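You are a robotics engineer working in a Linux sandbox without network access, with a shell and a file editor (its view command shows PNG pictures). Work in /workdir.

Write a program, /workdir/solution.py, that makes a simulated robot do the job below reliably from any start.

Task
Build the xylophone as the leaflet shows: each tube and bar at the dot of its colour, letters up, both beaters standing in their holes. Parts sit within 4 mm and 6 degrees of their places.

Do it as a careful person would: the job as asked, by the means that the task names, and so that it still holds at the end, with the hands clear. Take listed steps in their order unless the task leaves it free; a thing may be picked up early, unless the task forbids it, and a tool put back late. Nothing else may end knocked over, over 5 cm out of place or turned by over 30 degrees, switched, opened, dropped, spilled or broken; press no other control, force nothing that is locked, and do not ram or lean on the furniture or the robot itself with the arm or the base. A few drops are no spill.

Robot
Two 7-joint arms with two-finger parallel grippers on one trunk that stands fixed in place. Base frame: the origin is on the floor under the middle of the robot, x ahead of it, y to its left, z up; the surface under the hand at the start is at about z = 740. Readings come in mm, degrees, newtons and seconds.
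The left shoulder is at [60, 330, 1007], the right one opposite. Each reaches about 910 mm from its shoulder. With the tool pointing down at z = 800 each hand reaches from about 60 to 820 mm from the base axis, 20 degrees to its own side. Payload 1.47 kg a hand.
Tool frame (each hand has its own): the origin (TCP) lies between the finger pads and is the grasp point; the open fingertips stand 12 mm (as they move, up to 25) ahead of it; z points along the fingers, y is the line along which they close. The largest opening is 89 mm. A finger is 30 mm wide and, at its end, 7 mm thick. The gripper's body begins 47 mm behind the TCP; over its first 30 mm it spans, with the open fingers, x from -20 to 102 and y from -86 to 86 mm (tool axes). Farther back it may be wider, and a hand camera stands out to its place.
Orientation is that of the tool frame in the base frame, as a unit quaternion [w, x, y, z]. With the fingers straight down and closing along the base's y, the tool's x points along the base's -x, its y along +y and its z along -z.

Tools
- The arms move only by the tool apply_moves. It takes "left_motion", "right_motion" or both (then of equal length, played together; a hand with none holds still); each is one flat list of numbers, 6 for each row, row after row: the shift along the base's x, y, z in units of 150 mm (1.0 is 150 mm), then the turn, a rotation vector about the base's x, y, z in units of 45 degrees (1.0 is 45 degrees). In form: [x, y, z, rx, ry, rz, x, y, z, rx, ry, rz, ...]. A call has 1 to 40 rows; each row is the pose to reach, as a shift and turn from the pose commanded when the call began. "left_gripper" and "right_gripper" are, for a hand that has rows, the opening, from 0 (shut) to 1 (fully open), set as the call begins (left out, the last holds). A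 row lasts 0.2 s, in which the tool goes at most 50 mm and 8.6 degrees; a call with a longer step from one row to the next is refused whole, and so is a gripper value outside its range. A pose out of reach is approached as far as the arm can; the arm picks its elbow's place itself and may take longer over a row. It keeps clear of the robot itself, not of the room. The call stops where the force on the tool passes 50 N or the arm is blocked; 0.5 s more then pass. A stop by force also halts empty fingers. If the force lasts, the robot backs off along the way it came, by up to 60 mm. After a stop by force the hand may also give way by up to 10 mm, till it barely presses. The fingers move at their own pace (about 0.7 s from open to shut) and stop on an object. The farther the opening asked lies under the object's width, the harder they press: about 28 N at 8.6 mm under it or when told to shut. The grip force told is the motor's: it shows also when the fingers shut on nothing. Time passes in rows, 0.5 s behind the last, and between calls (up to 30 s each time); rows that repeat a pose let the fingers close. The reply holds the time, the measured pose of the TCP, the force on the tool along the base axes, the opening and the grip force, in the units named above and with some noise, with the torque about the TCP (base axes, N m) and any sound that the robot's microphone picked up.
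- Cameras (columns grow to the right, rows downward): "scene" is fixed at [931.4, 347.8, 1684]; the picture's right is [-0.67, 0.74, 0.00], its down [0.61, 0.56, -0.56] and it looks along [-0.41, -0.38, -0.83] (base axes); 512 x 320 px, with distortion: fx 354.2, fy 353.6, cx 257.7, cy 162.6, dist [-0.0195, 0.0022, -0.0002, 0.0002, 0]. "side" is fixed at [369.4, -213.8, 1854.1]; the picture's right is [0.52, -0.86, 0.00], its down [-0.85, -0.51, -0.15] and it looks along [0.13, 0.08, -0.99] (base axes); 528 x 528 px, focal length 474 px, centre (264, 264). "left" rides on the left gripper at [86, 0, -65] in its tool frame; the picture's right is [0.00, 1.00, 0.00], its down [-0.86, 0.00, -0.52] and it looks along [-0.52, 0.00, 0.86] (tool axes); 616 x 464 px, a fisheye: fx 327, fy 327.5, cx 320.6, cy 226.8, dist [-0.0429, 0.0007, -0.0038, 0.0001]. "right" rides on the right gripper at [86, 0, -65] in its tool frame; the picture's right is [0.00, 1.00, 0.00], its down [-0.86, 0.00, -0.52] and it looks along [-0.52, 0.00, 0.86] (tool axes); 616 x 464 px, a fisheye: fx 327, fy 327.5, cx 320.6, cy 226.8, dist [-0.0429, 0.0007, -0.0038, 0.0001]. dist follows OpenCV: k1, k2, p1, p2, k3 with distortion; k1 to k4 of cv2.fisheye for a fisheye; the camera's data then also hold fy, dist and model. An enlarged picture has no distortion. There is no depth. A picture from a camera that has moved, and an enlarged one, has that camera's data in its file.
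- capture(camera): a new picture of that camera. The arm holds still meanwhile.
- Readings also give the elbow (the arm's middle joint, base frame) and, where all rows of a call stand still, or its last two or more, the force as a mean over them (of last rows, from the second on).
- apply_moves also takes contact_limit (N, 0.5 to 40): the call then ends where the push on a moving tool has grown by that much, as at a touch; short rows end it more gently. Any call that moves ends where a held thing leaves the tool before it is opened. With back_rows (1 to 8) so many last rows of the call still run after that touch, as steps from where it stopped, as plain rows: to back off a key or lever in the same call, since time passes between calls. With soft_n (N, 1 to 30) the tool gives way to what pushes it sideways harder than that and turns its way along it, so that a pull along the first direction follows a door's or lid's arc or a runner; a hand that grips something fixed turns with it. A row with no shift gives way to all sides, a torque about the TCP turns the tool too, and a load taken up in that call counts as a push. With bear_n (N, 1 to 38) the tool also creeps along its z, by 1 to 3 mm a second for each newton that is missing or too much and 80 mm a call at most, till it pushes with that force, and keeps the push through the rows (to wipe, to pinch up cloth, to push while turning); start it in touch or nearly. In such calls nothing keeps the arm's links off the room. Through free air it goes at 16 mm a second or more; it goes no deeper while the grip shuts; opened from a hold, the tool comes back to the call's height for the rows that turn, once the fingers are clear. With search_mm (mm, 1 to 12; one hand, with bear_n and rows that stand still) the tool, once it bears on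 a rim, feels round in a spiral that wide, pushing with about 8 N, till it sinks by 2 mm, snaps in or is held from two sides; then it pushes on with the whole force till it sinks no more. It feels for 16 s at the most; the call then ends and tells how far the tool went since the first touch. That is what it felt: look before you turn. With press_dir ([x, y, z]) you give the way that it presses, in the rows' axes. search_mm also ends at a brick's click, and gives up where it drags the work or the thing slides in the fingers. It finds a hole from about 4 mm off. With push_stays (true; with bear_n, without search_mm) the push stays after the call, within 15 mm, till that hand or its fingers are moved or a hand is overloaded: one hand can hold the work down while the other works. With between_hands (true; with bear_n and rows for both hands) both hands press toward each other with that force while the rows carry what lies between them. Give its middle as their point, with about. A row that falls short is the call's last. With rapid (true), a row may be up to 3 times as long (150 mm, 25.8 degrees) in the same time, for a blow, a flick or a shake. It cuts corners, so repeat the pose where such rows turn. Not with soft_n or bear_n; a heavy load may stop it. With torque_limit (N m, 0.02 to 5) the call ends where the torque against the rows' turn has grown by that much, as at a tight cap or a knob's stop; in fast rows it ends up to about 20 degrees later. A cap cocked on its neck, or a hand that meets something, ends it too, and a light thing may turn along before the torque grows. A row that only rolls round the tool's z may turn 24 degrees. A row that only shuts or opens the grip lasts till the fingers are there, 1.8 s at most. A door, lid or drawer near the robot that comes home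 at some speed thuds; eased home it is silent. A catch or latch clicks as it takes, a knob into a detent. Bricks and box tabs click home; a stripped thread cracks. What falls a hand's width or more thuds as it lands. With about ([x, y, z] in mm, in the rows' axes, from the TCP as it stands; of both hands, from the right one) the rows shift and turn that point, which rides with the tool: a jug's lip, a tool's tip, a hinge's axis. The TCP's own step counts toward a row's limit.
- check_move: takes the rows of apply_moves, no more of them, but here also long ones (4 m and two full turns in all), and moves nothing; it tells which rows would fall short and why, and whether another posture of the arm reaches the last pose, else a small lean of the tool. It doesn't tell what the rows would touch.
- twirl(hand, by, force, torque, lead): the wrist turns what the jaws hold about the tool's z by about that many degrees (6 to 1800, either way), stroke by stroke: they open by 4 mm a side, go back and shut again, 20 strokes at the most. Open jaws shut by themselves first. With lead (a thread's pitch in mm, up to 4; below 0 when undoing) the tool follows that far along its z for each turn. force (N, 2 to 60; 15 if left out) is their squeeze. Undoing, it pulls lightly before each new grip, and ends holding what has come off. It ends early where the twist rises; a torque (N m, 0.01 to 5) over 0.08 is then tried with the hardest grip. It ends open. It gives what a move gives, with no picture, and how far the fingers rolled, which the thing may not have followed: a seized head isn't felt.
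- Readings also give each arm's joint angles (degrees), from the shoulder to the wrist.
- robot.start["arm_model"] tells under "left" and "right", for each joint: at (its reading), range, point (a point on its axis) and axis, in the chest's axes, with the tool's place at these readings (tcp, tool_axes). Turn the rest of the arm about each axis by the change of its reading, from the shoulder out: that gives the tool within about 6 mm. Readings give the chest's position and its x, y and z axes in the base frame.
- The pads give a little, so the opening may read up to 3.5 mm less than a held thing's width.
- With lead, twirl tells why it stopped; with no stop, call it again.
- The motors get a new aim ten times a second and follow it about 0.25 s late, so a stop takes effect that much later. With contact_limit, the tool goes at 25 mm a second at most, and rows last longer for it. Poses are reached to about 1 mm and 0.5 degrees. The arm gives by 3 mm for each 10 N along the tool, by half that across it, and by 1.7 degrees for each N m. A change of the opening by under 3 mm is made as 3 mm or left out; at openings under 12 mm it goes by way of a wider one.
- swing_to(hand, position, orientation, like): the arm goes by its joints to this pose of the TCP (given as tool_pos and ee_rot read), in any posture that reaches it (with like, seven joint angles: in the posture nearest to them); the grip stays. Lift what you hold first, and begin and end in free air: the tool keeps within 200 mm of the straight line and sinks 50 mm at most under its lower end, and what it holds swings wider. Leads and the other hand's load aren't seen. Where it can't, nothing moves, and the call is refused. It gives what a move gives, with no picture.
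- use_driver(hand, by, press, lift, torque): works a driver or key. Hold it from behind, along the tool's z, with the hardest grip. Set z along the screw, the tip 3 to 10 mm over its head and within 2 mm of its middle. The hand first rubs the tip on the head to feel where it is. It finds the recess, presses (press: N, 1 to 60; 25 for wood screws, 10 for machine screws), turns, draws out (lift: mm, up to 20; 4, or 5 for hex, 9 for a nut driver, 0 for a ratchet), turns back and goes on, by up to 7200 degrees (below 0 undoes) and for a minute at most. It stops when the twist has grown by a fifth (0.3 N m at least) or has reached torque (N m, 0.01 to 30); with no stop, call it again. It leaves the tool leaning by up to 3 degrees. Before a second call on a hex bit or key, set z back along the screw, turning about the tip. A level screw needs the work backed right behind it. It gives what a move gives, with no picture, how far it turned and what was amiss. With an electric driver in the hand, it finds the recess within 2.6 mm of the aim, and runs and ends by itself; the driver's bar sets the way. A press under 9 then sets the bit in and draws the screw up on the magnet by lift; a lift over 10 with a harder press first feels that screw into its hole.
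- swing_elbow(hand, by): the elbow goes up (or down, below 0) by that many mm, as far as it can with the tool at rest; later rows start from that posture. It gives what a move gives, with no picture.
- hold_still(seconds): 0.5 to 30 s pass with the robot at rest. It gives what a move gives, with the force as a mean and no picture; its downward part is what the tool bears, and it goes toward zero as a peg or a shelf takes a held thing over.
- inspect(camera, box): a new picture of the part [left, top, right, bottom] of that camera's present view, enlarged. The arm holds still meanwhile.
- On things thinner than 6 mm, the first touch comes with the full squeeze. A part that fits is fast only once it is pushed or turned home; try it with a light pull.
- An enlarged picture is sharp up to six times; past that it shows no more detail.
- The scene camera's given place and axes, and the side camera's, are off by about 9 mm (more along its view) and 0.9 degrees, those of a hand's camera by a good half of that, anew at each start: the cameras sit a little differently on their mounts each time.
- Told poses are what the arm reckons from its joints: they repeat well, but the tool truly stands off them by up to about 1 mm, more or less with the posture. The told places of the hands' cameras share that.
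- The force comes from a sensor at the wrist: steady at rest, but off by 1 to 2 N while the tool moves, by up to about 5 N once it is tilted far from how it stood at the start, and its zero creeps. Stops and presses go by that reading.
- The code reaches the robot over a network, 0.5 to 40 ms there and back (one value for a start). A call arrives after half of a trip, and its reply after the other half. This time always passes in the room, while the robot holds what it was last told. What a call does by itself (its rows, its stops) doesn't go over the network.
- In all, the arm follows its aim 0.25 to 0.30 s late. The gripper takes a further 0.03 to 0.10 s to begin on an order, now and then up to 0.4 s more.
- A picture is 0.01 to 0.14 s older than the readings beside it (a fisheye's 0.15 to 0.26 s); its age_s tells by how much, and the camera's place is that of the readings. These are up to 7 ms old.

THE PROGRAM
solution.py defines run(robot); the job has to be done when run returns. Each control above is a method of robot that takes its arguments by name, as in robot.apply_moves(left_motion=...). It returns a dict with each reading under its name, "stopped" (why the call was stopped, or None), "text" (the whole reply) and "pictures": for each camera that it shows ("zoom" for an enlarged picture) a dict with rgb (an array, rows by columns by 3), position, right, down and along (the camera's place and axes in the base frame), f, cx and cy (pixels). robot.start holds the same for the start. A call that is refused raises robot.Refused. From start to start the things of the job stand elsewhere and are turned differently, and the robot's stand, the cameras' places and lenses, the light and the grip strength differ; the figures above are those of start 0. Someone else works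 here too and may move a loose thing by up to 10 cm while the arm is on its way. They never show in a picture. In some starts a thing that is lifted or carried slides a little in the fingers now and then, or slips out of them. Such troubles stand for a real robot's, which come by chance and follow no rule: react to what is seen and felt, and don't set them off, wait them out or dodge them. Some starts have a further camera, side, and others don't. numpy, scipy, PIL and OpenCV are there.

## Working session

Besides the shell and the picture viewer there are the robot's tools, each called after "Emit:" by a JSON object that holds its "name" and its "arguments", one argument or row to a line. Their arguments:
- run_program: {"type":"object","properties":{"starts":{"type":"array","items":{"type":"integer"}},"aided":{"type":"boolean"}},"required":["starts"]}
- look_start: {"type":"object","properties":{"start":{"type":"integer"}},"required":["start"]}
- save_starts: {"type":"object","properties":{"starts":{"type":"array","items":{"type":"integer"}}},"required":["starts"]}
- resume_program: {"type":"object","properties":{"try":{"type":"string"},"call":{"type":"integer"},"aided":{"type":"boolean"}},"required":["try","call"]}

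Start 0 reads:
time_s: 0.0
left_tool_pos: [387.4, 59.1, 1071.1]
left_ee_rot: [0.0, 0.0, 1.0, 0.0]
left_wrist_force: [0.0, 0.0, 0.0]
left_ft_torque: [0.0, 0.0, 0.0]
left_width: 88.7
left_grip_force: 0.0
left_joint angles: [34.4, -10.6, 4.6, 111.2, 0.9, 79.4, -141.2]
left_elbow: [55.9, 327.8, 1305.0]
right_tool_pos: [400.9, -231.2, 1104.0]
right_ee_rot: [0.0, 0.001, 1.0, 0.0]
right_wrist_force: [0.0, 0.0, 0.0]
right_ft_torque: [0.0, 0.0, 0.0]
right_width: 88.7
right_grip_force: 0.0
right_joint angles: [78.0, -36.4, -42.5, 115.9, -23.7, 92.4, -139.5]
right_elbow: [65.1, -477.2, 1266.1]
chest position: [-0.2, -0.0, 1006.7]
chest axes: [[1.0, -0.0004, 0.0], [0.0004, 1.0, 0.0], [0.0, 0.0, 1.0]]
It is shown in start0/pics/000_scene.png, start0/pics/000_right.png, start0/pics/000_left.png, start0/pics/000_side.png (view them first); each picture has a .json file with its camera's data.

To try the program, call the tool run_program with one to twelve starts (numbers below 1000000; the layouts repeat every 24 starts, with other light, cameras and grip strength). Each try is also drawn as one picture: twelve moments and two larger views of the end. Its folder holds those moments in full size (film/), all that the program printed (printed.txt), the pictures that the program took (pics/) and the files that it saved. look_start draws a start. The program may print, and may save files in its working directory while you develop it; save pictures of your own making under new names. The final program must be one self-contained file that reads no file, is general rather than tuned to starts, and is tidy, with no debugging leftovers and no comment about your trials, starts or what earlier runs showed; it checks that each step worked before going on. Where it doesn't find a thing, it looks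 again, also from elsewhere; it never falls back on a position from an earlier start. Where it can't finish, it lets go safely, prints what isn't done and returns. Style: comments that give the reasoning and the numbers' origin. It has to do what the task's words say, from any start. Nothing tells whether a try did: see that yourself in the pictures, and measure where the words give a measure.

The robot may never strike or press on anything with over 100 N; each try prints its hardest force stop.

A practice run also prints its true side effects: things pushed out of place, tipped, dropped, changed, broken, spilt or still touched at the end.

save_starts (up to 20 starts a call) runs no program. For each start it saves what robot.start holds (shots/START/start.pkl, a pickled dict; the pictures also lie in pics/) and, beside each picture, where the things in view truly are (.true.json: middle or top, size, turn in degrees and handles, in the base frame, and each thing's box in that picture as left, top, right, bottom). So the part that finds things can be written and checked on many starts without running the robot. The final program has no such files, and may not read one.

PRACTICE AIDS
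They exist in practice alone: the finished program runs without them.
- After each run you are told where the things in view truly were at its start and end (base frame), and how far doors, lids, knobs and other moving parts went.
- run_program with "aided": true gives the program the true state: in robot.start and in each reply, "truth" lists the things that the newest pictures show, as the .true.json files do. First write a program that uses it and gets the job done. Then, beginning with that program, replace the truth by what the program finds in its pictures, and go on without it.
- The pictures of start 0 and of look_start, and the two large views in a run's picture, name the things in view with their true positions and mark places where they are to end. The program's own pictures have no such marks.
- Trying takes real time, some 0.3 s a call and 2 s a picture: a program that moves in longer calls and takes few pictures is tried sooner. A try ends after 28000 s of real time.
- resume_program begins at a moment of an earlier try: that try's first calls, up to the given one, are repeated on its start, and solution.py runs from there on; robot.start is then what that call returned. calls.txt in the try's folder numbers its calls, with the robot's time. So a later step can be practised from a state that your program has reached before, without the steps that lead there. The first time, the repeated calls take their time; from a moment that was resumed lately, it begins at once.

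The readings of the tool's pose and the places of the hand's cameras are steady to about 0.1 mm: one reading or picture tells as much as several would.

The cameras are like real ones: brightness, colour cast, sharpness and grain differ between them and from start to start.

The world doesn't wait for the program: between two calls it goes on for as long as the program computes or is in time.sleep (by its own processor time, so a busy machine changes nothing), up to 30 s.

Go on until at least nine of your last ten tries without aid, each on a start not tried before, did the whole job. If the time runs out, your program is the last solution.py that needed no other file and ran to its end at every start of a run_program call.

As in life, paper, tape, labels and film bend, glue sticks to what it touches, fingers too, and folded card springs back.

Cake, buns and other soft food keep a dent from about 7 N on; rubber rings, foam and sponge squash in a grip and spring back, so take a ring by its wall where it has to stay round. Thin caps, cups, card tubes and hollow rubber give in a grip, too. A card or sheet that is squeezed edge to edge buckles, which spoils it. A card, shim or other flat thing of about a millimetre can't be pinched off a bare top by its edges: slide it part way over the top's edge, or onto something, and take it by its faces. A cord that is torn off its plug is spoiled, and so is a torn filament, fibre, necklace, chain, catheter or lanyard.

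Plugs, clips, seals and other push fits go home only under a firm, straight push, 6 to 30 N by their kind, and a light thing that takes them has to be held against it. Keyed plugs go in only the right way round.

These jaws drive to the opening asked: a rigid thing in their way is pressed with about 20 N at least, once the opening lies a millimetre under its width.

```bash
cd /workdir; ls -laR . | head -60; cat start0/pics/*.json; nproc; free -g; python3 -c "import cv2, scipy, numpy; print(cv2.__version__, scipy.__version__, numpy.__version__)"
```

```text
.:
total 16
drwxr-xr-x  4 agent agent 4096 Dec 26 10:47 .
drwxr-xr-x 22 root  root  4096 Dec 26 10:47 ..
drwxr-xr-x  2 agent agent 4096 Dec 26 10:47 pics
drwxr-xr-x  3 agent agent 4096 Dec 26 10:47 start0

./pics:
total 8
drwxr-xr-x 2 agent agent 4096 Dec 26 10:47 .
drwxr-xr-x 4 agent agent 4096 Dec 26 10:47 ..

./start0:
total 12
drwxr-xr-x 3 agent agent 4096 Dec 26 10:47 .
drwxr-xr-x 4 agent agent 4096 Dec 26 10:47 ..
drwxr-xr-x 2 agent agent 4096 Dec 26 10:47 pics

./start0/pics:
total 1504
drwxr-xr-x 2 agent agent   4096 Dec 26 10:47 .
drwxr-xr-x 3 agent agent   4096 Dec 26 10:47 ..
-rw-r--r-- 1 agent agent    265 Jan  1  1970 000_left.json
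-rw-r--r-- 1 agent agent 425983 Jan  1  1970 000_left.png
-rw-r--r-- 1 agent agent    273 Jan  1  1970 000_right.json
-rw-r--r-- 1 agent agent 396789 Jan  1  1970 000_right.png
-rw-r--r-- 1 agent agent    274 Jan  1  1970 000_scene.json
-rw-r--r-- 1 agent agent 275080 Jan  1  1970 000_scene.png
-rw-r--r-- 1 agent agent    196 Jan  1  1970 000_side.json
-rw-r--r-- 1 agent agent 410455 Jan  1  1970 000_side.png
{"position": [301.0, 59.1, 1136.0], "right": [0.0015, 1.0, 0.0], "down": [0.856, -0.0014, 0.5171], "along": [0.5171, -0.0008, -0.856], "f": 327.0, "cx": 320.6, "cy": 226.8, "fy": 327.5, "dist": [-0.0429, 0.0007, -0.0038, 0.0001], "model": "fisheye", "age_s": 0.206}{"position": [314.3, -231.4, 1169.6], "right": [0.0017, 1.0, -0.0004], "down": [0.8563, -0.0013, 0.5164], "along": [0.5164, -0.0011, -0.8563], "f": 327.0, "cx": 320.6, "cy": 226.8, "fy": 327.5, "dist": [-0.0429, 0.0007, -0.0038, 0.0001], "model": "fisheye", "age_s": 0.211}{"position": [931.4, 347.8, 1684.0], "right": [-0.6728, 0.7399, 0.0], "down": [0.6135, 0.5578, -0.559], "along": [-0.4136, -0.3761, -0.8292], "f": 354.2, "cx": 257.7, "cy": 162.6, "fy": 353.6, "dist": [-0.0195, 0.0022, -0.0002, 0.0002, 0], "model": "radial", "age_s": 0.031}{"position": [369.4, -213.8, 1854.1], "right": [0.5179, -0.8554, 0.0], "down": [-0.8452, -0.5118, -0.1541], "along": [0.1318, 0.0798, -0.988], "f": 473.6, "cx": 264.0, "cy": 264.0, "age_s": 0.023}2
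               total        used        free      shared  buff/cache   available
Mem:               3           0           3           0           0           3
Swap:              0           0           0
4.12.0 1.16.1 2.3.5
```

View /workdir/start0/pics/000_scene.png

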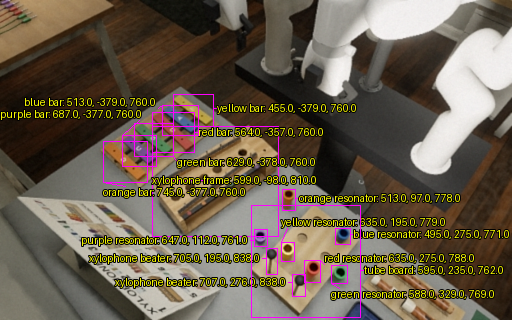

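View /workdir/start0/pics/000_right.png

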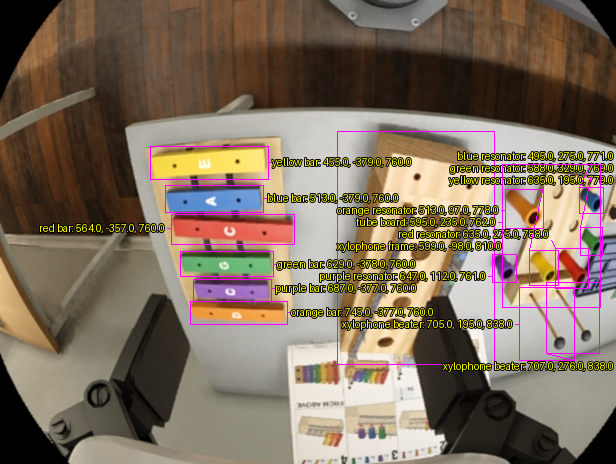

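View /workdir/start0/pics/000_left.png

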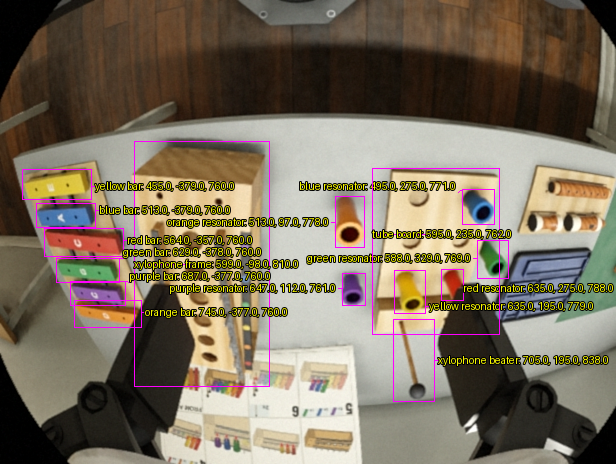

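View /workdir/start0/pics/000_side.png

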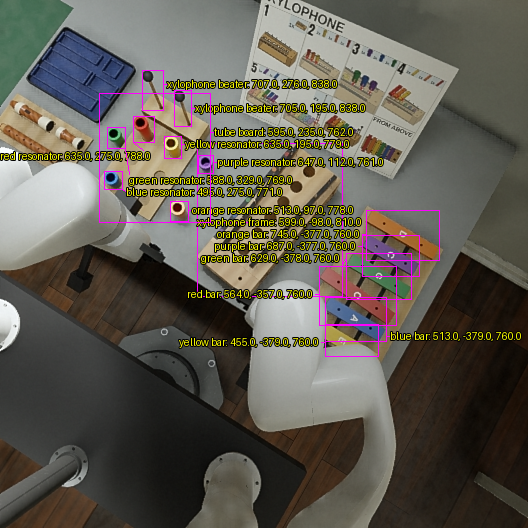

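Emit:
{"name": "save_starts", "arguments": {
  "starts": [0,1,2,3,4,5,6,7,8,9,10,11]
}}

```text
shots/0: start.pkl, pics/000_scene.true.json, pics/000_right.true.json, pics/000_left.true.json, pics/000_side.true.json
shots/1: start.pkl, pics/000_scene.true.json, pics/000_right.true.json, pics/000_left.true.json, pics/000_side.true.json
shots/2: start.pkl, pics/000_scene.true.json, pics/000_right.true.json, pics/000_left.true.json, pics/000_side.true.json
shots/3: start.pkl, pics/000_scene.true.json, pics/000_right.true.json, pics/000_left.true.json, pics/000_side.true.json
shots/4: start.pkl, pics/000_scene.true.json, pics/000_right.true.json, pics/000_left.true.json, pics/000_side.true.json
shots/5: start.pkl, pics/000_scene.true.json, pics/000_right.true.json, pics/000_left.true.json, pics/000_side.true.json
shots/6: start.pkl, pics/000_scene.true.json, pics/000_right.true.json, pics/000_left.true.json, pics/000_side.true.json
shots/7: start.pkl, pics/000_scene.true.json, pics/000_right.true.json, pics/000_left.true.json, pics/000_side.true.json
shots/8: start.pkl, pics/000_scene.true.json, pics/000_right.true.json, pics/000_left.true.json, pics/000_side.true.json
shots/9: start.pkl, pics/000_scene.true.json, pics/000_right.true.json, pics/000_left.true.json, pics/000_side.true.json
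shots/10: start.pkl, pics/000_scene.true.json, pics/000_right.true.json, pics/000_left.true.json, pics/000_side.true.json
shots/11: start.pkl, pics/000_scene.true.json, pics/000_right.true.json, pics/000_left.true.json, pics/000_side.true.json
```

```bash
cd /workdir; ls -R shots | head -40; cat shots/0/pics/*scene*.true.json
```

```text
shots:
0
1
10
11
2
3
4
5
6
7
8
9

shots/0:
pics
start.pkl

shots/0/pics:
000_left.json
000_left.png
000_left.true.json
000_right.json
000_right.png
000_right.true.json
000_scene.json
000_scene.png
000_scene.true.json
000_side.json
000_side.png
000_side.true.json

shots/1:
pics
start.pkl

shots/1/pics:
000_left.json
000_left.png
000_left.true.json
{"time_s": 0.0, "things": [{"name": "xylophone frame", "centre": [599.0, -98.0, 810.0], "size": [340.0, 140.0, 140.0], "yaw": 172.0, "tilt": 0, "foot_top_z": [740.0, 880.0], "box": [152, 126, 278, 236]}, {"name": "red resonator", "centre": [635.0, 275.0, 788.0], "size": [33.0, 33.0, 86.0], "yaw": -90.0, "tilt": 0, "foot_top_z": [745.0, 831.0], "box": [304, 260, 320, 282]}, {"name": "red bar", "centre": [564.0, -357.0, 760.0], "size": [32.0, 190.0, 14.0], "yaw": 176.0, "tilt": 0, "foot_top_z": [753.0, 767.0], "box": [152, 112, 194, 152]}, {"name": "orange resonator", "centre": [513.0, 97.0, 778.0], "size": [33.0, 33.0, 77.0], "yaw": 161.0, "tilt": 0, "foot_top_z": [740.0, 817.0], "box": [282, 189, 295, 210]}, {"name": "orange bar", "centre": [745.0, -377.0, 760.0], "size": [32.0, 179.0, 14.0], "yaw": -180.0, "tilt": 0, "foot_top_z": [753.0, 767.0], "box": [103, 141, 147, 182]}, {"name": "yellow resonator", "centre": [635.0, 195.0, 779.0], "size": [33.0, 33.0, 68.0], "yaw": -90.0, "tilt": 0, "foot_top_z": [745.0, 813.0], "box": [281, 242, 294, 261]}, {"name": "yellow bar", "centre": [455.0, -379.0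, 760.0], "size": [32.0, 169.0, 14.0], "yaw": -180.0, "tilt": 0, "foot_top_z": [753.0, 767.0], "box": [173, 94, 213, 126]}, {"name": "green resonator", "centre": [588.0, 329.0, 769.0], "size": [33.0, 33.0, 57.0], "yaw": -123.0, "tilt": 0, "foot_top_z": [740.0, 797.0], "box": [331, 265, 347, 283]}, {"name": "green bar", "centre": [629.0, -378.0, 760.0], "size": [32.0, 155.0, 14.0], "yaw": -180.0, "tilt": 0, "foot_top_z": [753.0, 767.0], "box": [134, 123, 173, 156]}, {"name": "blue resonator", "centre": [495.0, 275.0, 771.0], "size": [33.0, 33.0, 51.0], "yaw": -90.0, "tilt": 0, "foot_top_z": [745.0, 796.0], "box": [335, 228, 350, 244]}, {"name": "blue bar", "centre": [513.0, -379.0, 760.0], "size": [32.0, 147.0, 14.0], "yaw": -180.0, "tilt": 0, "foot_top_z": [753.0, 767.0], "box": [162, 105, 198, 135]}, {"name": "purple resonator", "centre": [647.0, 112.0, 761.0], "size": [33.0, 33.0, 43.0], "yaw": -58.0, "tilt": 0, "foot_top_z": [740.0, 783.0], "box": [254, 229, 267, 246]}, {"name": "purple bar", "centre": [687.0, -377.0, 760.0], "size": [32.0, 134.0, 14.0], "yaw": -180.0, "tilt": 0, "foot_top_z": [753.0, 767.0], "box": [122, 135, 156, 166]}, {"name": "xylophone beater", "centre": [707.0, 276.0, 838.0], "size": [24.0, 24.0, 185.0], "yaw": -90.0, "tilt": 2, "foot_top_z": [745.0, 930.0], "box": [292, 274, 305, 296]}, {"name": "xylophone beater", "centre": [705.0, 195.0, 838.0], "size": [24.0, 24.0, 185.0], "yaw": -90.0, "tilt": 0, "foot_top_z": [745.0, 930.0], "box": [266, 248, 277, 274]}, {"name": "tube board", "centre": [595.0, 235.0, 762.0], "size": [160.0, 270.0, 45.0], "yaw": -90.0, "tilt": 0, "foot_top_z": [740.0, 785.0], "box": [251, 205, 360, 317]}]}
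```

Emit:
{"name": "save_starts", "arguments": {
  "starts": [12,13,14,15,16,17,18,19,20,21,22,23]
}}

```text
shots/12: start.pkl, pics/000_scene.true.json, pics/000_right.true.json, pics/000_left.true.json, pics/000_side.true.json
shots/13: start.pkl, pics/000_scene.true.json, pics/000_right.true.json, pics/000_left.true.json, pics/000_side.true.json
shots/14: start.pkl, pics/000_scene.true.json, pics/000_right.true.json, pics/000_left.true.json, pics/000_side.true.json
shots/15: start.pkl, pics/000_scene.true.json, pics/000_right.true.json, pics/000_left.true.json, pics/000_side.true.json
shots/16: start.pkl, pics/000_scene.true.json, pics/000_right.true.json, pics/000_left.true.json, pics/000_side.true.json
shots/17: start.pkl, pics/000_scene.true.json, pics/000_right.true.json, pics/000_left.true.json, pics/000_side.true.json
shots/18: start.pkl, pics/000_scene.true.json, pics/000_right.true.json, pics/000_left.true.json, pics/000_side.true.json
shots/19: start.pkl, pics/000_scene.true.json, pics/000_right.true.json, pics/000_left.true.json, pics/000_side.true.json
shots/20: start.pkl, pics/000_scene.true.json, pics/000_right.true.json, pics/000_left.true.json, pics/000_side.true.json
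shots/21: start.pkl, pics/000_scene.true.json, pics/000_right.true.json, pics/000_left.true.json, pics/000_side.true.json
shots/22: start.pkl, pics/000_scene.true.json, pics/000_right.true.json, pics/000_left.true.json, pics/000_side.true.json
shots/23: start.pkl, pics/000_scene.true.json, pics/000_right.true.json, pics/000_left.true.json, pics/000_side.true.json
```

```bash
cd /workdir; cat > tools.py <<'E'
import pickle, json, numpy as np, cv2, glob
def load(s): return pickle.load(open(f'/workdir/shots/{s}/start.pkl','rb'))
def truth(s):
    out={}
    for f in sorted(glob.glob(f'/workdir/shots/{s}/pics/*.true.json')):
        for t in json.load(open(f))['things']:
            k=t['name']
            if 'beater' in k: k=k+str(tuple(t['centre'][:2]))
            out[k]=t
    return out
E
python3 -c "
from tools import *
d=load(0)
for k,v in d.items():
    if k=='pictures':
        for c,p in v.items(): print(c,{a:(b if a!='rgb' else b.shape) for a,b in p.items()})
    else: print(k,repr(v)[:3000])
"
```

```text
stopped None
text 'time_s: 0.0\nleft_tool_pos: [387.4, 59.1, 1071.1]\nleft_ee_rot: [0.0, 0.0, 1.0, 0.0]\nleft_wrist_force: [0.0, 0.0, 0.0]\nleft_ft_torque: [0.0, 0.0, 0.0]\nleft_width: 88.7\nleft_grip_force: 0.0\nleft_joint angles: [34.4, -10.6, 4.6, 111.2, 0.9, 79.4, -141.2]\nleft_elbow: [55.9, 327.8, 1305.0]\nright_tool_pos: [400.9, -231.2, 1104.0]\nright_ee_rot: [0.0, 0.001, 1.0, 0.0]\nright_wrist_force: [0.0, 0.0, 0.0]\nright_ft_torque: [0.0, 0.0, 0.0]\nright_width: 88.7\nright_grip_force: 0.0\nright_joint angles: [78.0, -36.4, -42.5, 115.9, -23.7, 92.4, -139.5]\nright_elbow: [65.1, -477.2, 1266.1]\nchest position: [-0.2, -0.0, 1006.7]\nchest axes: [[1.0, -0.0004, 0.0], [0.0004, 1.0, 0.0], [0.0, 0.0, 1.0]]'
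time_s 0.0
left_tool_pos [387.4, 59.1, 1071.1]
left_ee_rot [0.0, 0.0, 1.0, 0.0]
left_wrist_force [0.0, 0.0, 0.0]
left_ft_torque [0.0, 0.0, 0.0]
left_width 88.7
left_grip_force 0.0
left_joint angles [34.4, -10.6, 4.6, 111.2, 0.9, 79.4, -141.2]
left_elbow [55.9, 327.8, 1305.0]
right_tool_pos [400.9, -231.2, 1104.0]
right_ee_rot [0.0, 0.001, 1.0, 0.0]
right_wrist_force [0.0, 0.0, 0.0]
right_ft_torque [0.0, 0.0, 0.0]
right_width 88.7
right_grip_force 0.0
right_joint angles [78.0, -36.4, -42.5, 115.9, -23.7, 92.4, -139.5]
right_elbow [65.1, -477.2, 1266.1]
chest position [-0.2, -0.0, 1006.7]
chest axes [[1.0, -0.0004, 0.0], [0.0004, 1.0, 0.0], [0.0, 0.0, 1.0]]
scene {'position': array([ 931.4,  347.8, 1684. ]), 'right': array([-0.6728,  0.7399,  0.    ]), 'down': array([ 0.6135,  0.5578, -0.559 ]), 'along': array([-0.4136, -0.3761, -0.8292]), 'f': 354.2, 'cx': 257.7, 'cy': 162.6, 'fy': 353.6, 'dist': array([-0.0195,  0.0022, -0.0002,  0.0002,  0.    ]), 'model': 'radial', 'age_s': 0.031, 'rgb': (320, 512, 3)}
right {'position': array([ 314.3, -231.4, 1169.6]), 'right': array([ 1.7e-03,  1.0e+00, -4.0e-04]), 'down': array([ 0.8563, -0.0013,  0.5164]), 'along': array([ 0.5164, -0.0011, -0.8563]), 'f': 327.0, 'cx': 320.6, 'cy': 226.8, 'fy': 327.5, 'dist': array([-0.0429,  0.0007, -0.0038,  0.0001]), 'model': 'fisheye', 'age_s': 0.211, 'rgb': (464, 616, 3)}
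left {'position': array([ 301. ,   59.1, 1136. ]), 'right': array([0.0015, 1.    , 0.    ]), 'down': array([ 0.856 , -0.0014,  0.5171]), 'along': array([ 5.171e-01, -8.000e-04, -8.560e-01]), 'f': 327.0, 'cx': 320.6, 'cy': 226.8, 'fy': 327.5, 'dist': array([-0.0429,  0.0007, -0.0038,  0.0001]), 'model': 'fisheye', 'age_s': 0.206, 'rgb': (464, 616, 3)}
side {'position': array([ 369.4, -213.8, 1854.1]), 'right': array([ 0.5179, -0.8554,  0.    ]), 'down': array([-0.8452, -0.5118, -0.1541]), 'along': array([ 0.1318,  0.0798, -0.988 ]), 'f': 473.6, 'cx': 264.0, 'cy': 264.0, 'age_s': 0.023, 'rgb': (528, 528, 3)}
arm_model {'left': {'at': [34.45, -10.64, 4.64, 111.19, 0.86, 79.39, -141.15], 'range': [[-175.0, 175.0], [-116.0, 118.0], [-175.0, 175.0], [-3.0, 181.0], [-175.0, 175.0], [-95.0, 178.0], [-175.0, 175.0]], 'point': [[60.0, 330.0, 0.0], [60.0, 330.0, 0.0], [15.4, 360.6, 288.0], [55.4, 328.0, 297.6], [327.9, 107.0, 310.9], [327.9, 107.0, 310.9], [387.2, 59.3, 214.0]], 'axis': [[0.0, 0.0, -1.0], [0.5657, 0.8246, 0.0], [0.1523, -0.1045, -0.9828], [0.6293, 0.777, 0.0149], [-0.7656, 0.6166, 0.1836], [0.6273, 0.7788, 0.0002], [-0.0005, 0.0002, 1.0]], 'slides': [False, False, False, False, False, False, False], 'tcp': [387.2, 59.3, 64.2], 'tool_axes': [[-1.0, 0.0, -0.0005], [0.0, 1.0, -0.0002], [0.0005, -0.0002, -1.0]]}, 'right': {'at': [77.97, -36.38, -42.53, 115.9, -23.66, 92.4, -139.48], 'range': [[-175.0, 175.0], [-116.0, 118.0], [-175.0, 175.0], [-3.0, 181.0], [-175.0, 175.0], [-95.0, 178.0], [-175.0, 175.0]], 'point': [[60.0, -330.0, 0.0], [60.0, -330.0, 0.0], [23.8, -500.0, 235.9], [65.0, -476.9, 258.9], [343.2, -280.3, 344.0], [343.2, -280.3, 344.0], [401.0, -231.0, 247.0]], 'axis': [[0.0, 0.0, 1.0], [-0.978, 0.2084, 0.0], [-0.1236, -0.5801, 0.8051], [-0.6073, 0.6859,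 0.4009], [0.7599, 0.6487, 0.0415], [-0.6492, 0.7606, 0.0], [-0.0002, -0.0003, -1.0]], 'slides': [False, False, False, False, False, False, False], 'tcp': [401.0, -231.0, 97.2], 'tool_axes': [[-1.0, 0.0005, 0.0002], [0.0005, 1.0, -0.0003], [-0.0002, -0.0003, -1.0]]}}
```

```bash
cd /workdir; python3 -c "
from tools import *
for s in range(24):
    d=load(s); T=truth(s)
    print('==',s,d['left_tool_pos'],d['right_tool_pos'],d['left_ee_rot'],d['chest position'],list(d['pictures']))
    print('  ', ' | '.join(f\"{k.replace('xylophone ','').replace('resonator','T')[:9]} {int(t['centre'][0])},{int(t['centre'][1])},{int(t['foot_top_z'][0])} y{int(t['yaw'])}\"+(f' t{t[\"tilt\"]}' if t['tilt'] else '') for k,t in T.items()))
"
```

```text
== 0 [387.4, 59.1, 1071.1] [400.9, -231.2, 1104.0] [0.0, 0.0, 1.0, 0.0] [-0.2, -0.0, 1006.7] ['scene', 'right', 'left', 'side']
   frame 599,-98,740 y172 | red T 635,275,745 y-90 | red bar 564,-357,753 y176 | orange T 513,97,740 y161 | orange ba 745,-377,753 y-180 | yellow T 635,195,745 y-90 | yellow ba 455,-379,753 y-180 | green T 588,329,740 y-123 | green bar 629,-378,753 y-180 | blue T 495,275,745 y-90 | blue bar 513,-379,753 y-180 | purple T 647,112,740 y-58 | purple ba 687,-377,753 y-180 | beater(70 707,276,745 y-90 t2 | beater(70 705,195,745 y-90 | tube boar 595,235,740 y-90
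== 1 [353.2, 603.7, 1109.9] [349.9, -176.2, 1116.0] [0.0, 0.0, 1.0, 0.002] [0.2, 0.2, 1007.1] ['scene', 'right', 'left', 'side']
   frame 607,10,740 y17 | red T 635,325,745 y-90 | red bar 581,-330,753 y-180 | orange T 495,245,745 y-90 | orange ba 786,-350,740 y21 t13 | yellow T 614,178,740 y-179 | yellow ba 465,-330,753 y-180 | green T 446,193,740 y45 | green bar 639,-330,753 y-180 | blue T 445,379,740 y26 | blue bar 523,-330,753 y-180 | purple T 560,184,740 y-13 | purple ba 697,-330,753 y-180 | beater(70 705,325,745 y-90 | beater(70 705,245,745 y-90 | recorder  467,555,747 y-90 t4
== 2 [455.8, 661.4, 1078.6] [428.6, -174.5, 1066.3] [0.0, 0.0, 1.0, 0.0] [-0.1, -0.2, 1007.0] ['scene', 'right', 'left', 'side']
   frame 654,-23,740 y16 | red T 699,326,745 y-90 | red bar 641,-320,753 y-179 | orange T 572,135,740 y-27 | orange ba 815,-315,753 y-179 | yellow T 699,246,745 y-90 | yellow ba 525,-357,745 y-3 t6 | green T 629,326,745 y-90 | green bar 699,-318,753 y-179 | blue T 501,368,740 y-142 | blue bar 583,-321,753 y-179 | purple T 629,246,745 y-90 | purple ba 757,-317,753 y-179 | beater(76 768,327,745 y-90 | beater(76 769,247,745 y-90 | recorder  517,555,747 y-90 t4
== 3 [421.4, 190.5, 1070.3] [428.0, -177.1, 1056.7] [0.0, 0.001, 1.0, 0.0] [-0.0, -0.1, 1006.9] ['scene', 'right', 'left', 'side']
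   frame 604,-9,740 y32 | red T 635,325,745 y-90 | red bar 572,-327,753 y178 | orange T 498,188,740 y134 | orange ba 758,-268,741 y166 t6 | yellow T 620,179,740 y104 | yellow ba 456,-323,753 y178 | green T 565,325,745 y-90 | green bar 630,-329,753 y178 | blue T 495,325,745 y-90 | blue bar 514,-325,753 y178 | purple T 565,245,745 y-90 | purple ba 683,-293,746 y-176 t6 | beater(70 705,325,745 y-90 | beater(70 705,245,745 y-90 | bar board 601,-328,740 y-92
== 4 [411.7, 211.8, 1088.4] [378.0, -102.4, 1098.1] [0.001, 0.0, 1.0, 0.0] [-0.1, -0.1, 1006.9] ['scene', 'right', 'left', 'side']
   frame 557,25,740 y-163 | red T 585,425,745 y-90 | red bar 540,-222,753 y176 | orange T 570,243,740 y139 | orange ba 714,-236,753 y176 | yellow T 659,234,740 y-104 | yellow ba 424,-213,753 y176 | green T 400,474,740 y94 | green bar 598,-227,753 y176 | blue T 407,291,740 y-177 | blue bar 482,-218,753 y176 | purple T 492,222,740 y-166 | purple ba 656,-231,753 y176 | beater(65 657,426,745 y-90 t2 | beater(65 655,344,745 y-90 | tube boar 545,385,740 y-90
== 5 [341.8, 614.5, 1034.3] [378.2, -102.1, 1079.1] [-0.001, 0.002, 1.0, 0.0] [0.0, -0.1, 1007.1] ['scene', 'right', 'left', 'side']
   frame 601,-8,740 y1 | red T 652,374,745 y-89 | red bar 581,-280,753 y180 | orange T 513,291,745 y-89 | orange ba 773,-230,743 y-4 t6 | yellow T 663,172,740 y-172 | yellow ba 465,-280,753 y180 | green T 640,427,740 y-133 | green bar 639,-280,753 y180 | blue T 489,425,740 y-108 | blue bar 523,-280,753 y180 | purple T 580,195,740 y-116 | purple ba 697,-280,753 y180 | beater(72 723,377,745 y-89 t2 | beater(72 723,295,745 y-89 | recorder  467,605,747 y-90 t4
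== 6 [419.0, 196.4, 1061.5] [401.8, -229.6, 1055.9] [0.0, 0.001, 1.0, 0.0] [-0.1, -0.0, 1007.1] ['scene', 'right', 'left', 'side']
   frame 674,-23,740 y-69 | red T 635,325,745 y-90 | red bar 581,-330,753 y180 | orange T 493,150,740 y168 | orange ba 755,-330,753 y180 | yellow T 635,245,745 y-90 | yellow ba 469,-280,743 y4 t6 | green T 565,325,745 y-90 | green bar 639,-330,753 y180 | blue T 548,381,740 y-9 | blue bar 523,-330,753 y180 | purple T 565,245,745 y-90 | purple ba 697,-330,753 y180 | beater(70 707,326,745 y-90 t2 | beater(70 705,244,745 y-90 | tube boar 595,285,740 y-90
== 7 [428.8, 173.8, 1046.1] [367.5, -136.0, 1115.3] [0.0, 0.0, 1.0, 0.0] [0.0, 0.0, 1007.1] ['scene', 'right', 'left', 'side']
   frame 612,-38,740 y162 | red T 445,290,740 y-91 | red bar 579,-302,753 y174 | orange T 536,157,740 y-41 | orange ba 752,-319,753 y174 | yellow T 595,165,740 y-78 | yellow ba 464,-291,753 y174 | green T 565,325,745 y-90 | green bar 637,-308,753 y174 | blue T 581,382,740 y-100 | blue bar 521,-297,753 y174 | purple T 565,245,745 y-90 | purple ba 694,-314,753 y174 | beater(70 707,327,745 y-90 t2 | beater(70 705,244,745 y-90 | tube boar 595,285,740 y-90
== 8 [485.2, 122.9, 1051.5] [483.9, -301.5, 1028.5] [0.0, 0.0, 1.0, 0.0] [0.1, -0.0, 1006.9] ['scene', 'right', 'left', 'side']
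   frame 475,-4,740 y-85 | red T 554,330,745 y-89 | red bar 545,-317,753 y179 | orange T 615,179,740 y78 | orange ba 719,-319,753 y179 | yellow T 555,250,745 y-89 | yellow ba 430,-332,753 y-9 | green T 484,329,745 y-89 | green bar 603,-317,753 y179 | blue T 414,328,745 y-89 | blue bar 487,-316,753 y179 | purple T 671,166,740 y85 | purple ba 661,-318,753 y179 | beater(62 623,331,745 y-89 | beater(62 625,251,745 y-89 | bar board 574,-317,740 y-91
== 9 [367.0, 137.8, 1127.4] [423.4, -186.6, 1025.2] [0.0, 0.0, 1.0, 0.0] [-0.1, -0.0, 1006.9] ['scene', 'right', 'left', 'side']
   frame 630,-1,740 y-110 | red T 594,326,745 y-90 | red bar 531,-330,753 y180 | orange T 441,190,740 y-54 | orange ba 705,-330,753 y180 | yellow T 594,246,745 y-90 | yellow ba 415,-330,753 y180 | green T 524,326,745 y-90 | green bar 589,-330,753 y180 | blue T 396,377,740 y-138 | blue bar 472,-240,740 y178 t6 | purple T 463,127,740 y-49 | purple ba 647,-330,753 y180 | beater(66 664,326,745 y-90 | beater(66 664,246,745 y-90 | bar board 560,-330,740 y-90
== 10 [378.2, 101.7, 1115.4] [389.5, -250.3, 1084.6] [0.0, 0.001, 1.0, 0.0] [0.0, 0.0, 1006.9] ['scene', 'right', 'left', 'side']
   frame 653,-35,740 y-92 | red T 639,320,745 y-88 | red bar 581,-330,753 y180 | orange T 486,145,740 y-64 | orange ba 789,-363,740 y-5 t27 | yellow T 642,240,745 y-88 | yellow ba 465,-330,753 y180 | green T 569,318,745 y-88 | green bar 639,-330,753 y180 | blue T 588,375,740 y-8 | blue bar 523,-330,753 y180 | purple T 572,238,745 y-88 | purple ba 697,-330,753 y180 | beater(71 711,324,745 y-88 t2 | beater(71 711,242,745 y-88 | bar board 610,-330,740 y-90
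== 11 [324.6, 630.9, 1085.9] [378.2, -573.2, 1083.0] [0.0, -0.001, 1.0, 0.0] [0.0, 0.0, 1006.9] ['scene', 'right', 'left', 'side']
   frame 658,48,740 y15 | red T 706,429,745 y-92 | red bar 629,-225,753 y-179 | orange T 641,280,740 y-70 | orange ba 813,-256,753 y-13 | yellow T 737,233,740 y-153 | yellow ba 513,-227,753 y-179 | green T 636,431,745 y-92 | green bar 687,-225,753 y-179 | blue T 566,434,745 y-92 | blue bar 571,-226,753 y-179 | purple T 581,247,740 y105 | purple ba 745,-224,753 y-179 | beater(77 775,426,745 y-92 | beater(77 772,346,745 y-92 | recorder  517,655,747 y-90 t4
== 12 [379.5, 95.3, 1114.7] [394.8, -241.4, 1046.6] [0.0, 0.001, 1.0, 0.0] [0.1, 0.1, 1006.9] ['scene', 'right', 'left', 'side']
   frame 646,-81,740 y-169 | red T 614,326,745 y72 | red bar 649,-315,753 y-178 | orange T 545,245,745 y-90 | orange ba 823,-310,753 y-178 | yellow T 685,245,745 y-90 | yellow ba 533,-318,753 y-178 | green T 496,254,740 y-74 | green bar 707,-313,753 y-178 | blue T 684,324,745 y-113 | blue bar 591,-317,753 y-178 | purple T 537,132,740 y-77 | purple ba 765,-311,753 y-178 | beater(75 757,327,745 y-90 t2 | beater(75 755,245,745 y-90 | bar board 678,-314,740 y-88
== 13 [346.9, 609.4, 1074.2] [445.2, -673.2, 1003.6] [0.0, 0.0, 1.0, 0.0] [-0.0, -0.1, 1006.9] ['scene', 'right', 'left', 'side']
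   frame 679,25,740 y-180 | red T 696,326,745 y-87 | red bar 646,-290,753 y-177 | orange T 560,240,745 y-87 | orange ba 820,-282,753 y-177 | yellow T 734,194,740 y83 | yellow ba 530,-295,753 y-177 | green T 626,323,745 y-87 | green bar 707,-257,753 y9 | blue T 609,376,740 y103 | blue bar 588,-292,753 y-177 | purple T 551,153,740 y6 | purple ba 762,-284,753 y-177 | beater(76 767,331,745 y-87 t2 | beater(76 769,250,745 y-87 | recorder  517,555,747 y-90 t4
== 14 [387.0, 253.5, 1087.9] [378.7, -99.9, 1075.3] [0.001, 0.0, 1.0, 0.001] [-0.0, -0.1, 1007.2] ['scene', 'right', 'left', 'side']
   frame 660,38,740 y-7 | red T 734,480,740 y96 | red bar 631,-230,753 y180 | orange T 684,344,745 y-165 | orange ba 814,-158,740 y-174 t6 | yellow T 691,222,740 y-75 | yellow ba 515,-230,753 y180 | green T 615,425,745 y-90 | green bar 689,-230,753 y180 | blue T 495,453,740 y130 | blue bar 573,-230,753 y180 | purple T 564,230,740 y-21 | purple ba 747,-230,753 y180 | beater(75 757,427,745 y-90 t2 | beater(75 755,345,745 y-90
== 15 [467.2, 647.4, 1029.5] [426.3, -179.3, 1026.5] [-0.001, 0.001, 1.0, 0.001] [-0.0, 0.1, 1006.9] ['scene', 'right', 'left', 'side']
   frame 639,-58,740 y155 | red T 713,332,740 y-58 | red bar 641,-309,741 y0 t6 | orange T 545,195,745 y-90 | orange ba 816,-381,753 y178 | yellow T 586,139,740 y-129 | yellow ba 526,-372,753 y178 | green T 615,275,745 y-90 | green bar 700,-378,753 y178 | blue T 525,331,740 y-115 | blue bar 584,-374,753 y178 | purple T 615,195,745 y-90 | purple ba 758,-379,753 y178 | beater(75 757,276,745 y-90 t2 | beater(75 755,194,745 y-90 | recorder  580,547,747 y-90 t2
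== 16 [367.3, 135.0, 1077.9] [363.1, -147.9, 1086.7] [0.0, 0.0, 1.0, 0.0] [0.0, -0.2, 1007.1] ['scene', 'right', 'left', 'side']
   frame 548,5,740 y-166 | red T 563,410,740 y28 | red bar 529,-256,753 y-175 | orange T 456,172,740 y-21 | orange ba 702,-242,753 y-175 | yellow T 571,183,740 y-163 | yellow ba 413,-266,753 y-175 | green T 483,359,745 y-95 | green bar 587,-252,753 y-175 | blue T 413,366,745 y-95 | blue bar 471,-261,753 y-175 | purple T 476,280,745 y-95 | purple ba 645,-247,753 y-175 | beater(62 624,349,745 y-95 t2 | beater(61 615,267,745 y-95 | bar board 558,-254,740 y-85
== 17 [370.5, 128.5, 1089.9] [433.7, -162.4, 1051.6] [0.0, 0.0, 1.0, 0.001] [-0.1, 0.1, 1007.1] ['scene', 'right', 'left', 'side']
   frame 556,-1,740 y173 | red T 585,325,745 y-90 | red bar 526,-270,753 y168 | orange T 465,156,740 y-130 | orange ba 715,-242,741 y-4 t6 | yellow T 558,187,740 y-146 | yellow ba 412,-246,753 y168 | green T 515,325,745 y-90 | green bar 583,-242,745 y171 t6 | blue T 445,325,745 y-90 | blue bar 469,-258,753 y168 | purple T 515,245,745 y-90 | purple ba 639,-293,753 y168 | beater(65 655,324,745 y-90 | beater(65 655,245,745 y-90 | bar board 554,-276,740 y-102
== 18 [369.9, 129.5, 1082.7] [446.2, -211.9, 1090.6] [0.001, 0.0, 1.0, 0.0] [-0.2, -0.0, 1007.1] ['scene', 'right', 'left', 'side']
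   frame 614,30,740 y-86 | red T 566,430,740 y-29 | red bar 599,-279,753 y180 | orange T 488,184,740 y64 | orange ba 773,-177,740 y-175 t5 | yellow T 635,295,745 y-90 | yellow ba 483,-279,753 y180 | green T 565,375,745 y-90 | green bar 657,-279,753 y180 | blue T 495,375,745 y-90 | blue bar 541,-279,753 y180 | purple T 565,295,745 y-90 | purple ba 715,-279,753 y180 | beater(70 705,374,745 y-90 | beater(70 705,295,745 y-90 | bar board 628,-279,740 y-90
== 19 [451.8, 665.9, 1052.7] [354.2, -167.4, 1128.9] [0.0, 0.0, 1.0, 0.0] [-0.2, -0.1, 1006.9] ['scene', 'right', 'left', 'side']
   frame 666,-5,740 y-13 | red T 660,300,745 y-79 | red bar 632,-322,753 y-177 | orange T 538,194,745 y-79 | orange ba 806,-312,753 y-177 | yellow T 675,221,745 y-79 | yellow ba 516,-328,753 y-177 | green T 743,400,740 y-87 | green bar 678,-212,740 y180 t5 | blue T 522,273,745 y-79 | blue bar 574,-325,753 y-177 | purple T 606,208,745 y-79 | purple ba 739,-268,745 y-2 t6 | beater(72 728,313,745 y-79 | beater(74 744,234,745 y-79 | recorder  517,555,747 y-90 t4
== 20 [380.5, 92.5, 1126.7] [423.7, -325.6, 1028.5] [0.0, 0.0, 1.0, 0.0] [0.1, 0.0, 1007.0] ['scene', 'right', 'left', 'side']
   frame 580,-123,740 y81 | red T 605,279,740 y-24 | red bar 631,-430,753 y180 | orange T 544,146,745 y-91 | orange ba 805,-430,753 y180 | yellow T 684,143,745 y-91 | yellow ba 515,-430,753 y180 | green T 616,224,745 y-91 | green bar 689,-430,753 y180 | blue T 546,226,745 y-91 | blue bar 573,-430,753 y180 | purple T 749,46,740 y-44 | purple ba 747,-430,753 y180 | beater(75 757,223,745 y-91 t2 | beater(75 754,142,745 y-91 | bar board 660,-430,740 y-90
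== 21 [445.0, 673.9, 1003.5] [403.6, -226.7, 1029.8] [0.0, 0.0, 1.0, 0.0] [-0.1, 0.1, 1007.0] ['scene', 'right', 'left', 'side']
   frame 571,-19,740 y75 | red T 722,380,740 y-41 | red bar 581,-330,753 y180 | orange T 495,245,745 y-90 | orange ba 755,-330,753 y180 | yellow T 635,245,745 y-90 | yellow ba 465,-330,753 y180 | green T 565,325,745 y-90 | green bar 639,-330,753 y180 | blue T 495,325,745 y-90 | blue bar 523,-330,753 y180 | purple T 718,188,740 y-5 | purple ba 697,-330,753 y180 | beater(70 707,327,745 y-90 t2 | beater(70 705,244,745 y-90 | recorder  530,597,747 y-90 t2
== 22 [459.9, 54.4, 1004.3] [431.2, -315.1, 1058.9] [0.002, 0.003, 1.0, 0.0] [-0.1, -0.1, 1007.0] ['scene', 'right', 'left', 'side']
   frame 539,-102,740 y-87 | red T 715,275,740 y180 | red bar 578,-409,753 y176 | orange T 516,129,745 y-87 | orange ba 751,-422,753 y176 | yellow T 686,22,740 y-147 | yellow ba 462,-401,753 y176 | green T 581,213,745 y-87 | green bar 628,-370,745 y-6 t6 | blue T 517,266,740 y-107 | blue bar 520,-405,753 y176 | purple T 586,133,745 y-87 | purple ba 693,-418,753 y176 | beater(72 722,223,745 y-87 t2 | beater(72 725,141,745 y-87 | tube boar 613,175,740 y-87
== 23 [375.4, 576.5, 1068.2] [328.7, -627.0, 1026.5] [0.0, 0.0, 1.0, 0.0] [0.2, -0.1, 1006.8] ['scene', 'right', 'left', 'side']
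   frame 670,-29,740 y-180 | red T 685,275,745 y-90 | red bar 638,-357,753 y176 | orange T 599,117,740 y-122 | orange ba 829,-303,741 y5 t6 | yellow T 535,91,740 y-158 | yellow ba 523,-350,753 y176 | green T 515,329,740 y-49 | green bar 696,-361,753 y176 | blue T 639,331,740 y-79 | blue bar 581,-354,753 y176 | purple T 732,98,740 y-30 | purple ba 754,-364,753 y176 | beater(75 755,275,745 y-90 | beater(75 755,195,745 y-90 | recorder  517,505,747 y-90 t4
```

```bash
cd /workdir; mkdir -p v; python3 -c "
from tools import *
for g in range(2):
    ims=[load(s)['pictures']['scene']['rgb'] for s in range(g*12,g*12+12)]
    H=max(i.shape[0] for i in ims);W=max(i.shape[1] for i in ims)
    print([i.shape for i in ims])
    M=np.zeros((H*4,W*3,3),np.uint8)
    for k,i in enumerate(ims):
        i=i.copy();cv2.putText(i,str(g*12+k),(5,25),0,0.9,(255,255,0),2)
        M[k//3*H:k//3*H+i.shape[0],k%3*W:k%3*W+i.shape[1]]=i
    cv2.imwrite(f'v/scenes{g}.png',M[...,::-1])
"
```

```text
[(320, 512, 3), (320, 512, 3), (320, 512, 3), (320, 512, 3), (320, 512, 3), (320, 512, 3), (320, 512, 3), (320, 512, 3), (320, 512, 3), (320, 512, 3), (320, 512, 3), (320, 512, 3)]
[(320, 512, 3), (320, 512, 3), (320, 512, 3), (320, 512, 3), (320, 512, 3), (320, 512, 3), (320, 512, 3), (320, 512, 3), (320, 512, 3), (320, 512, 3), (320, 512, 3), (320, 512, 3)]
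```

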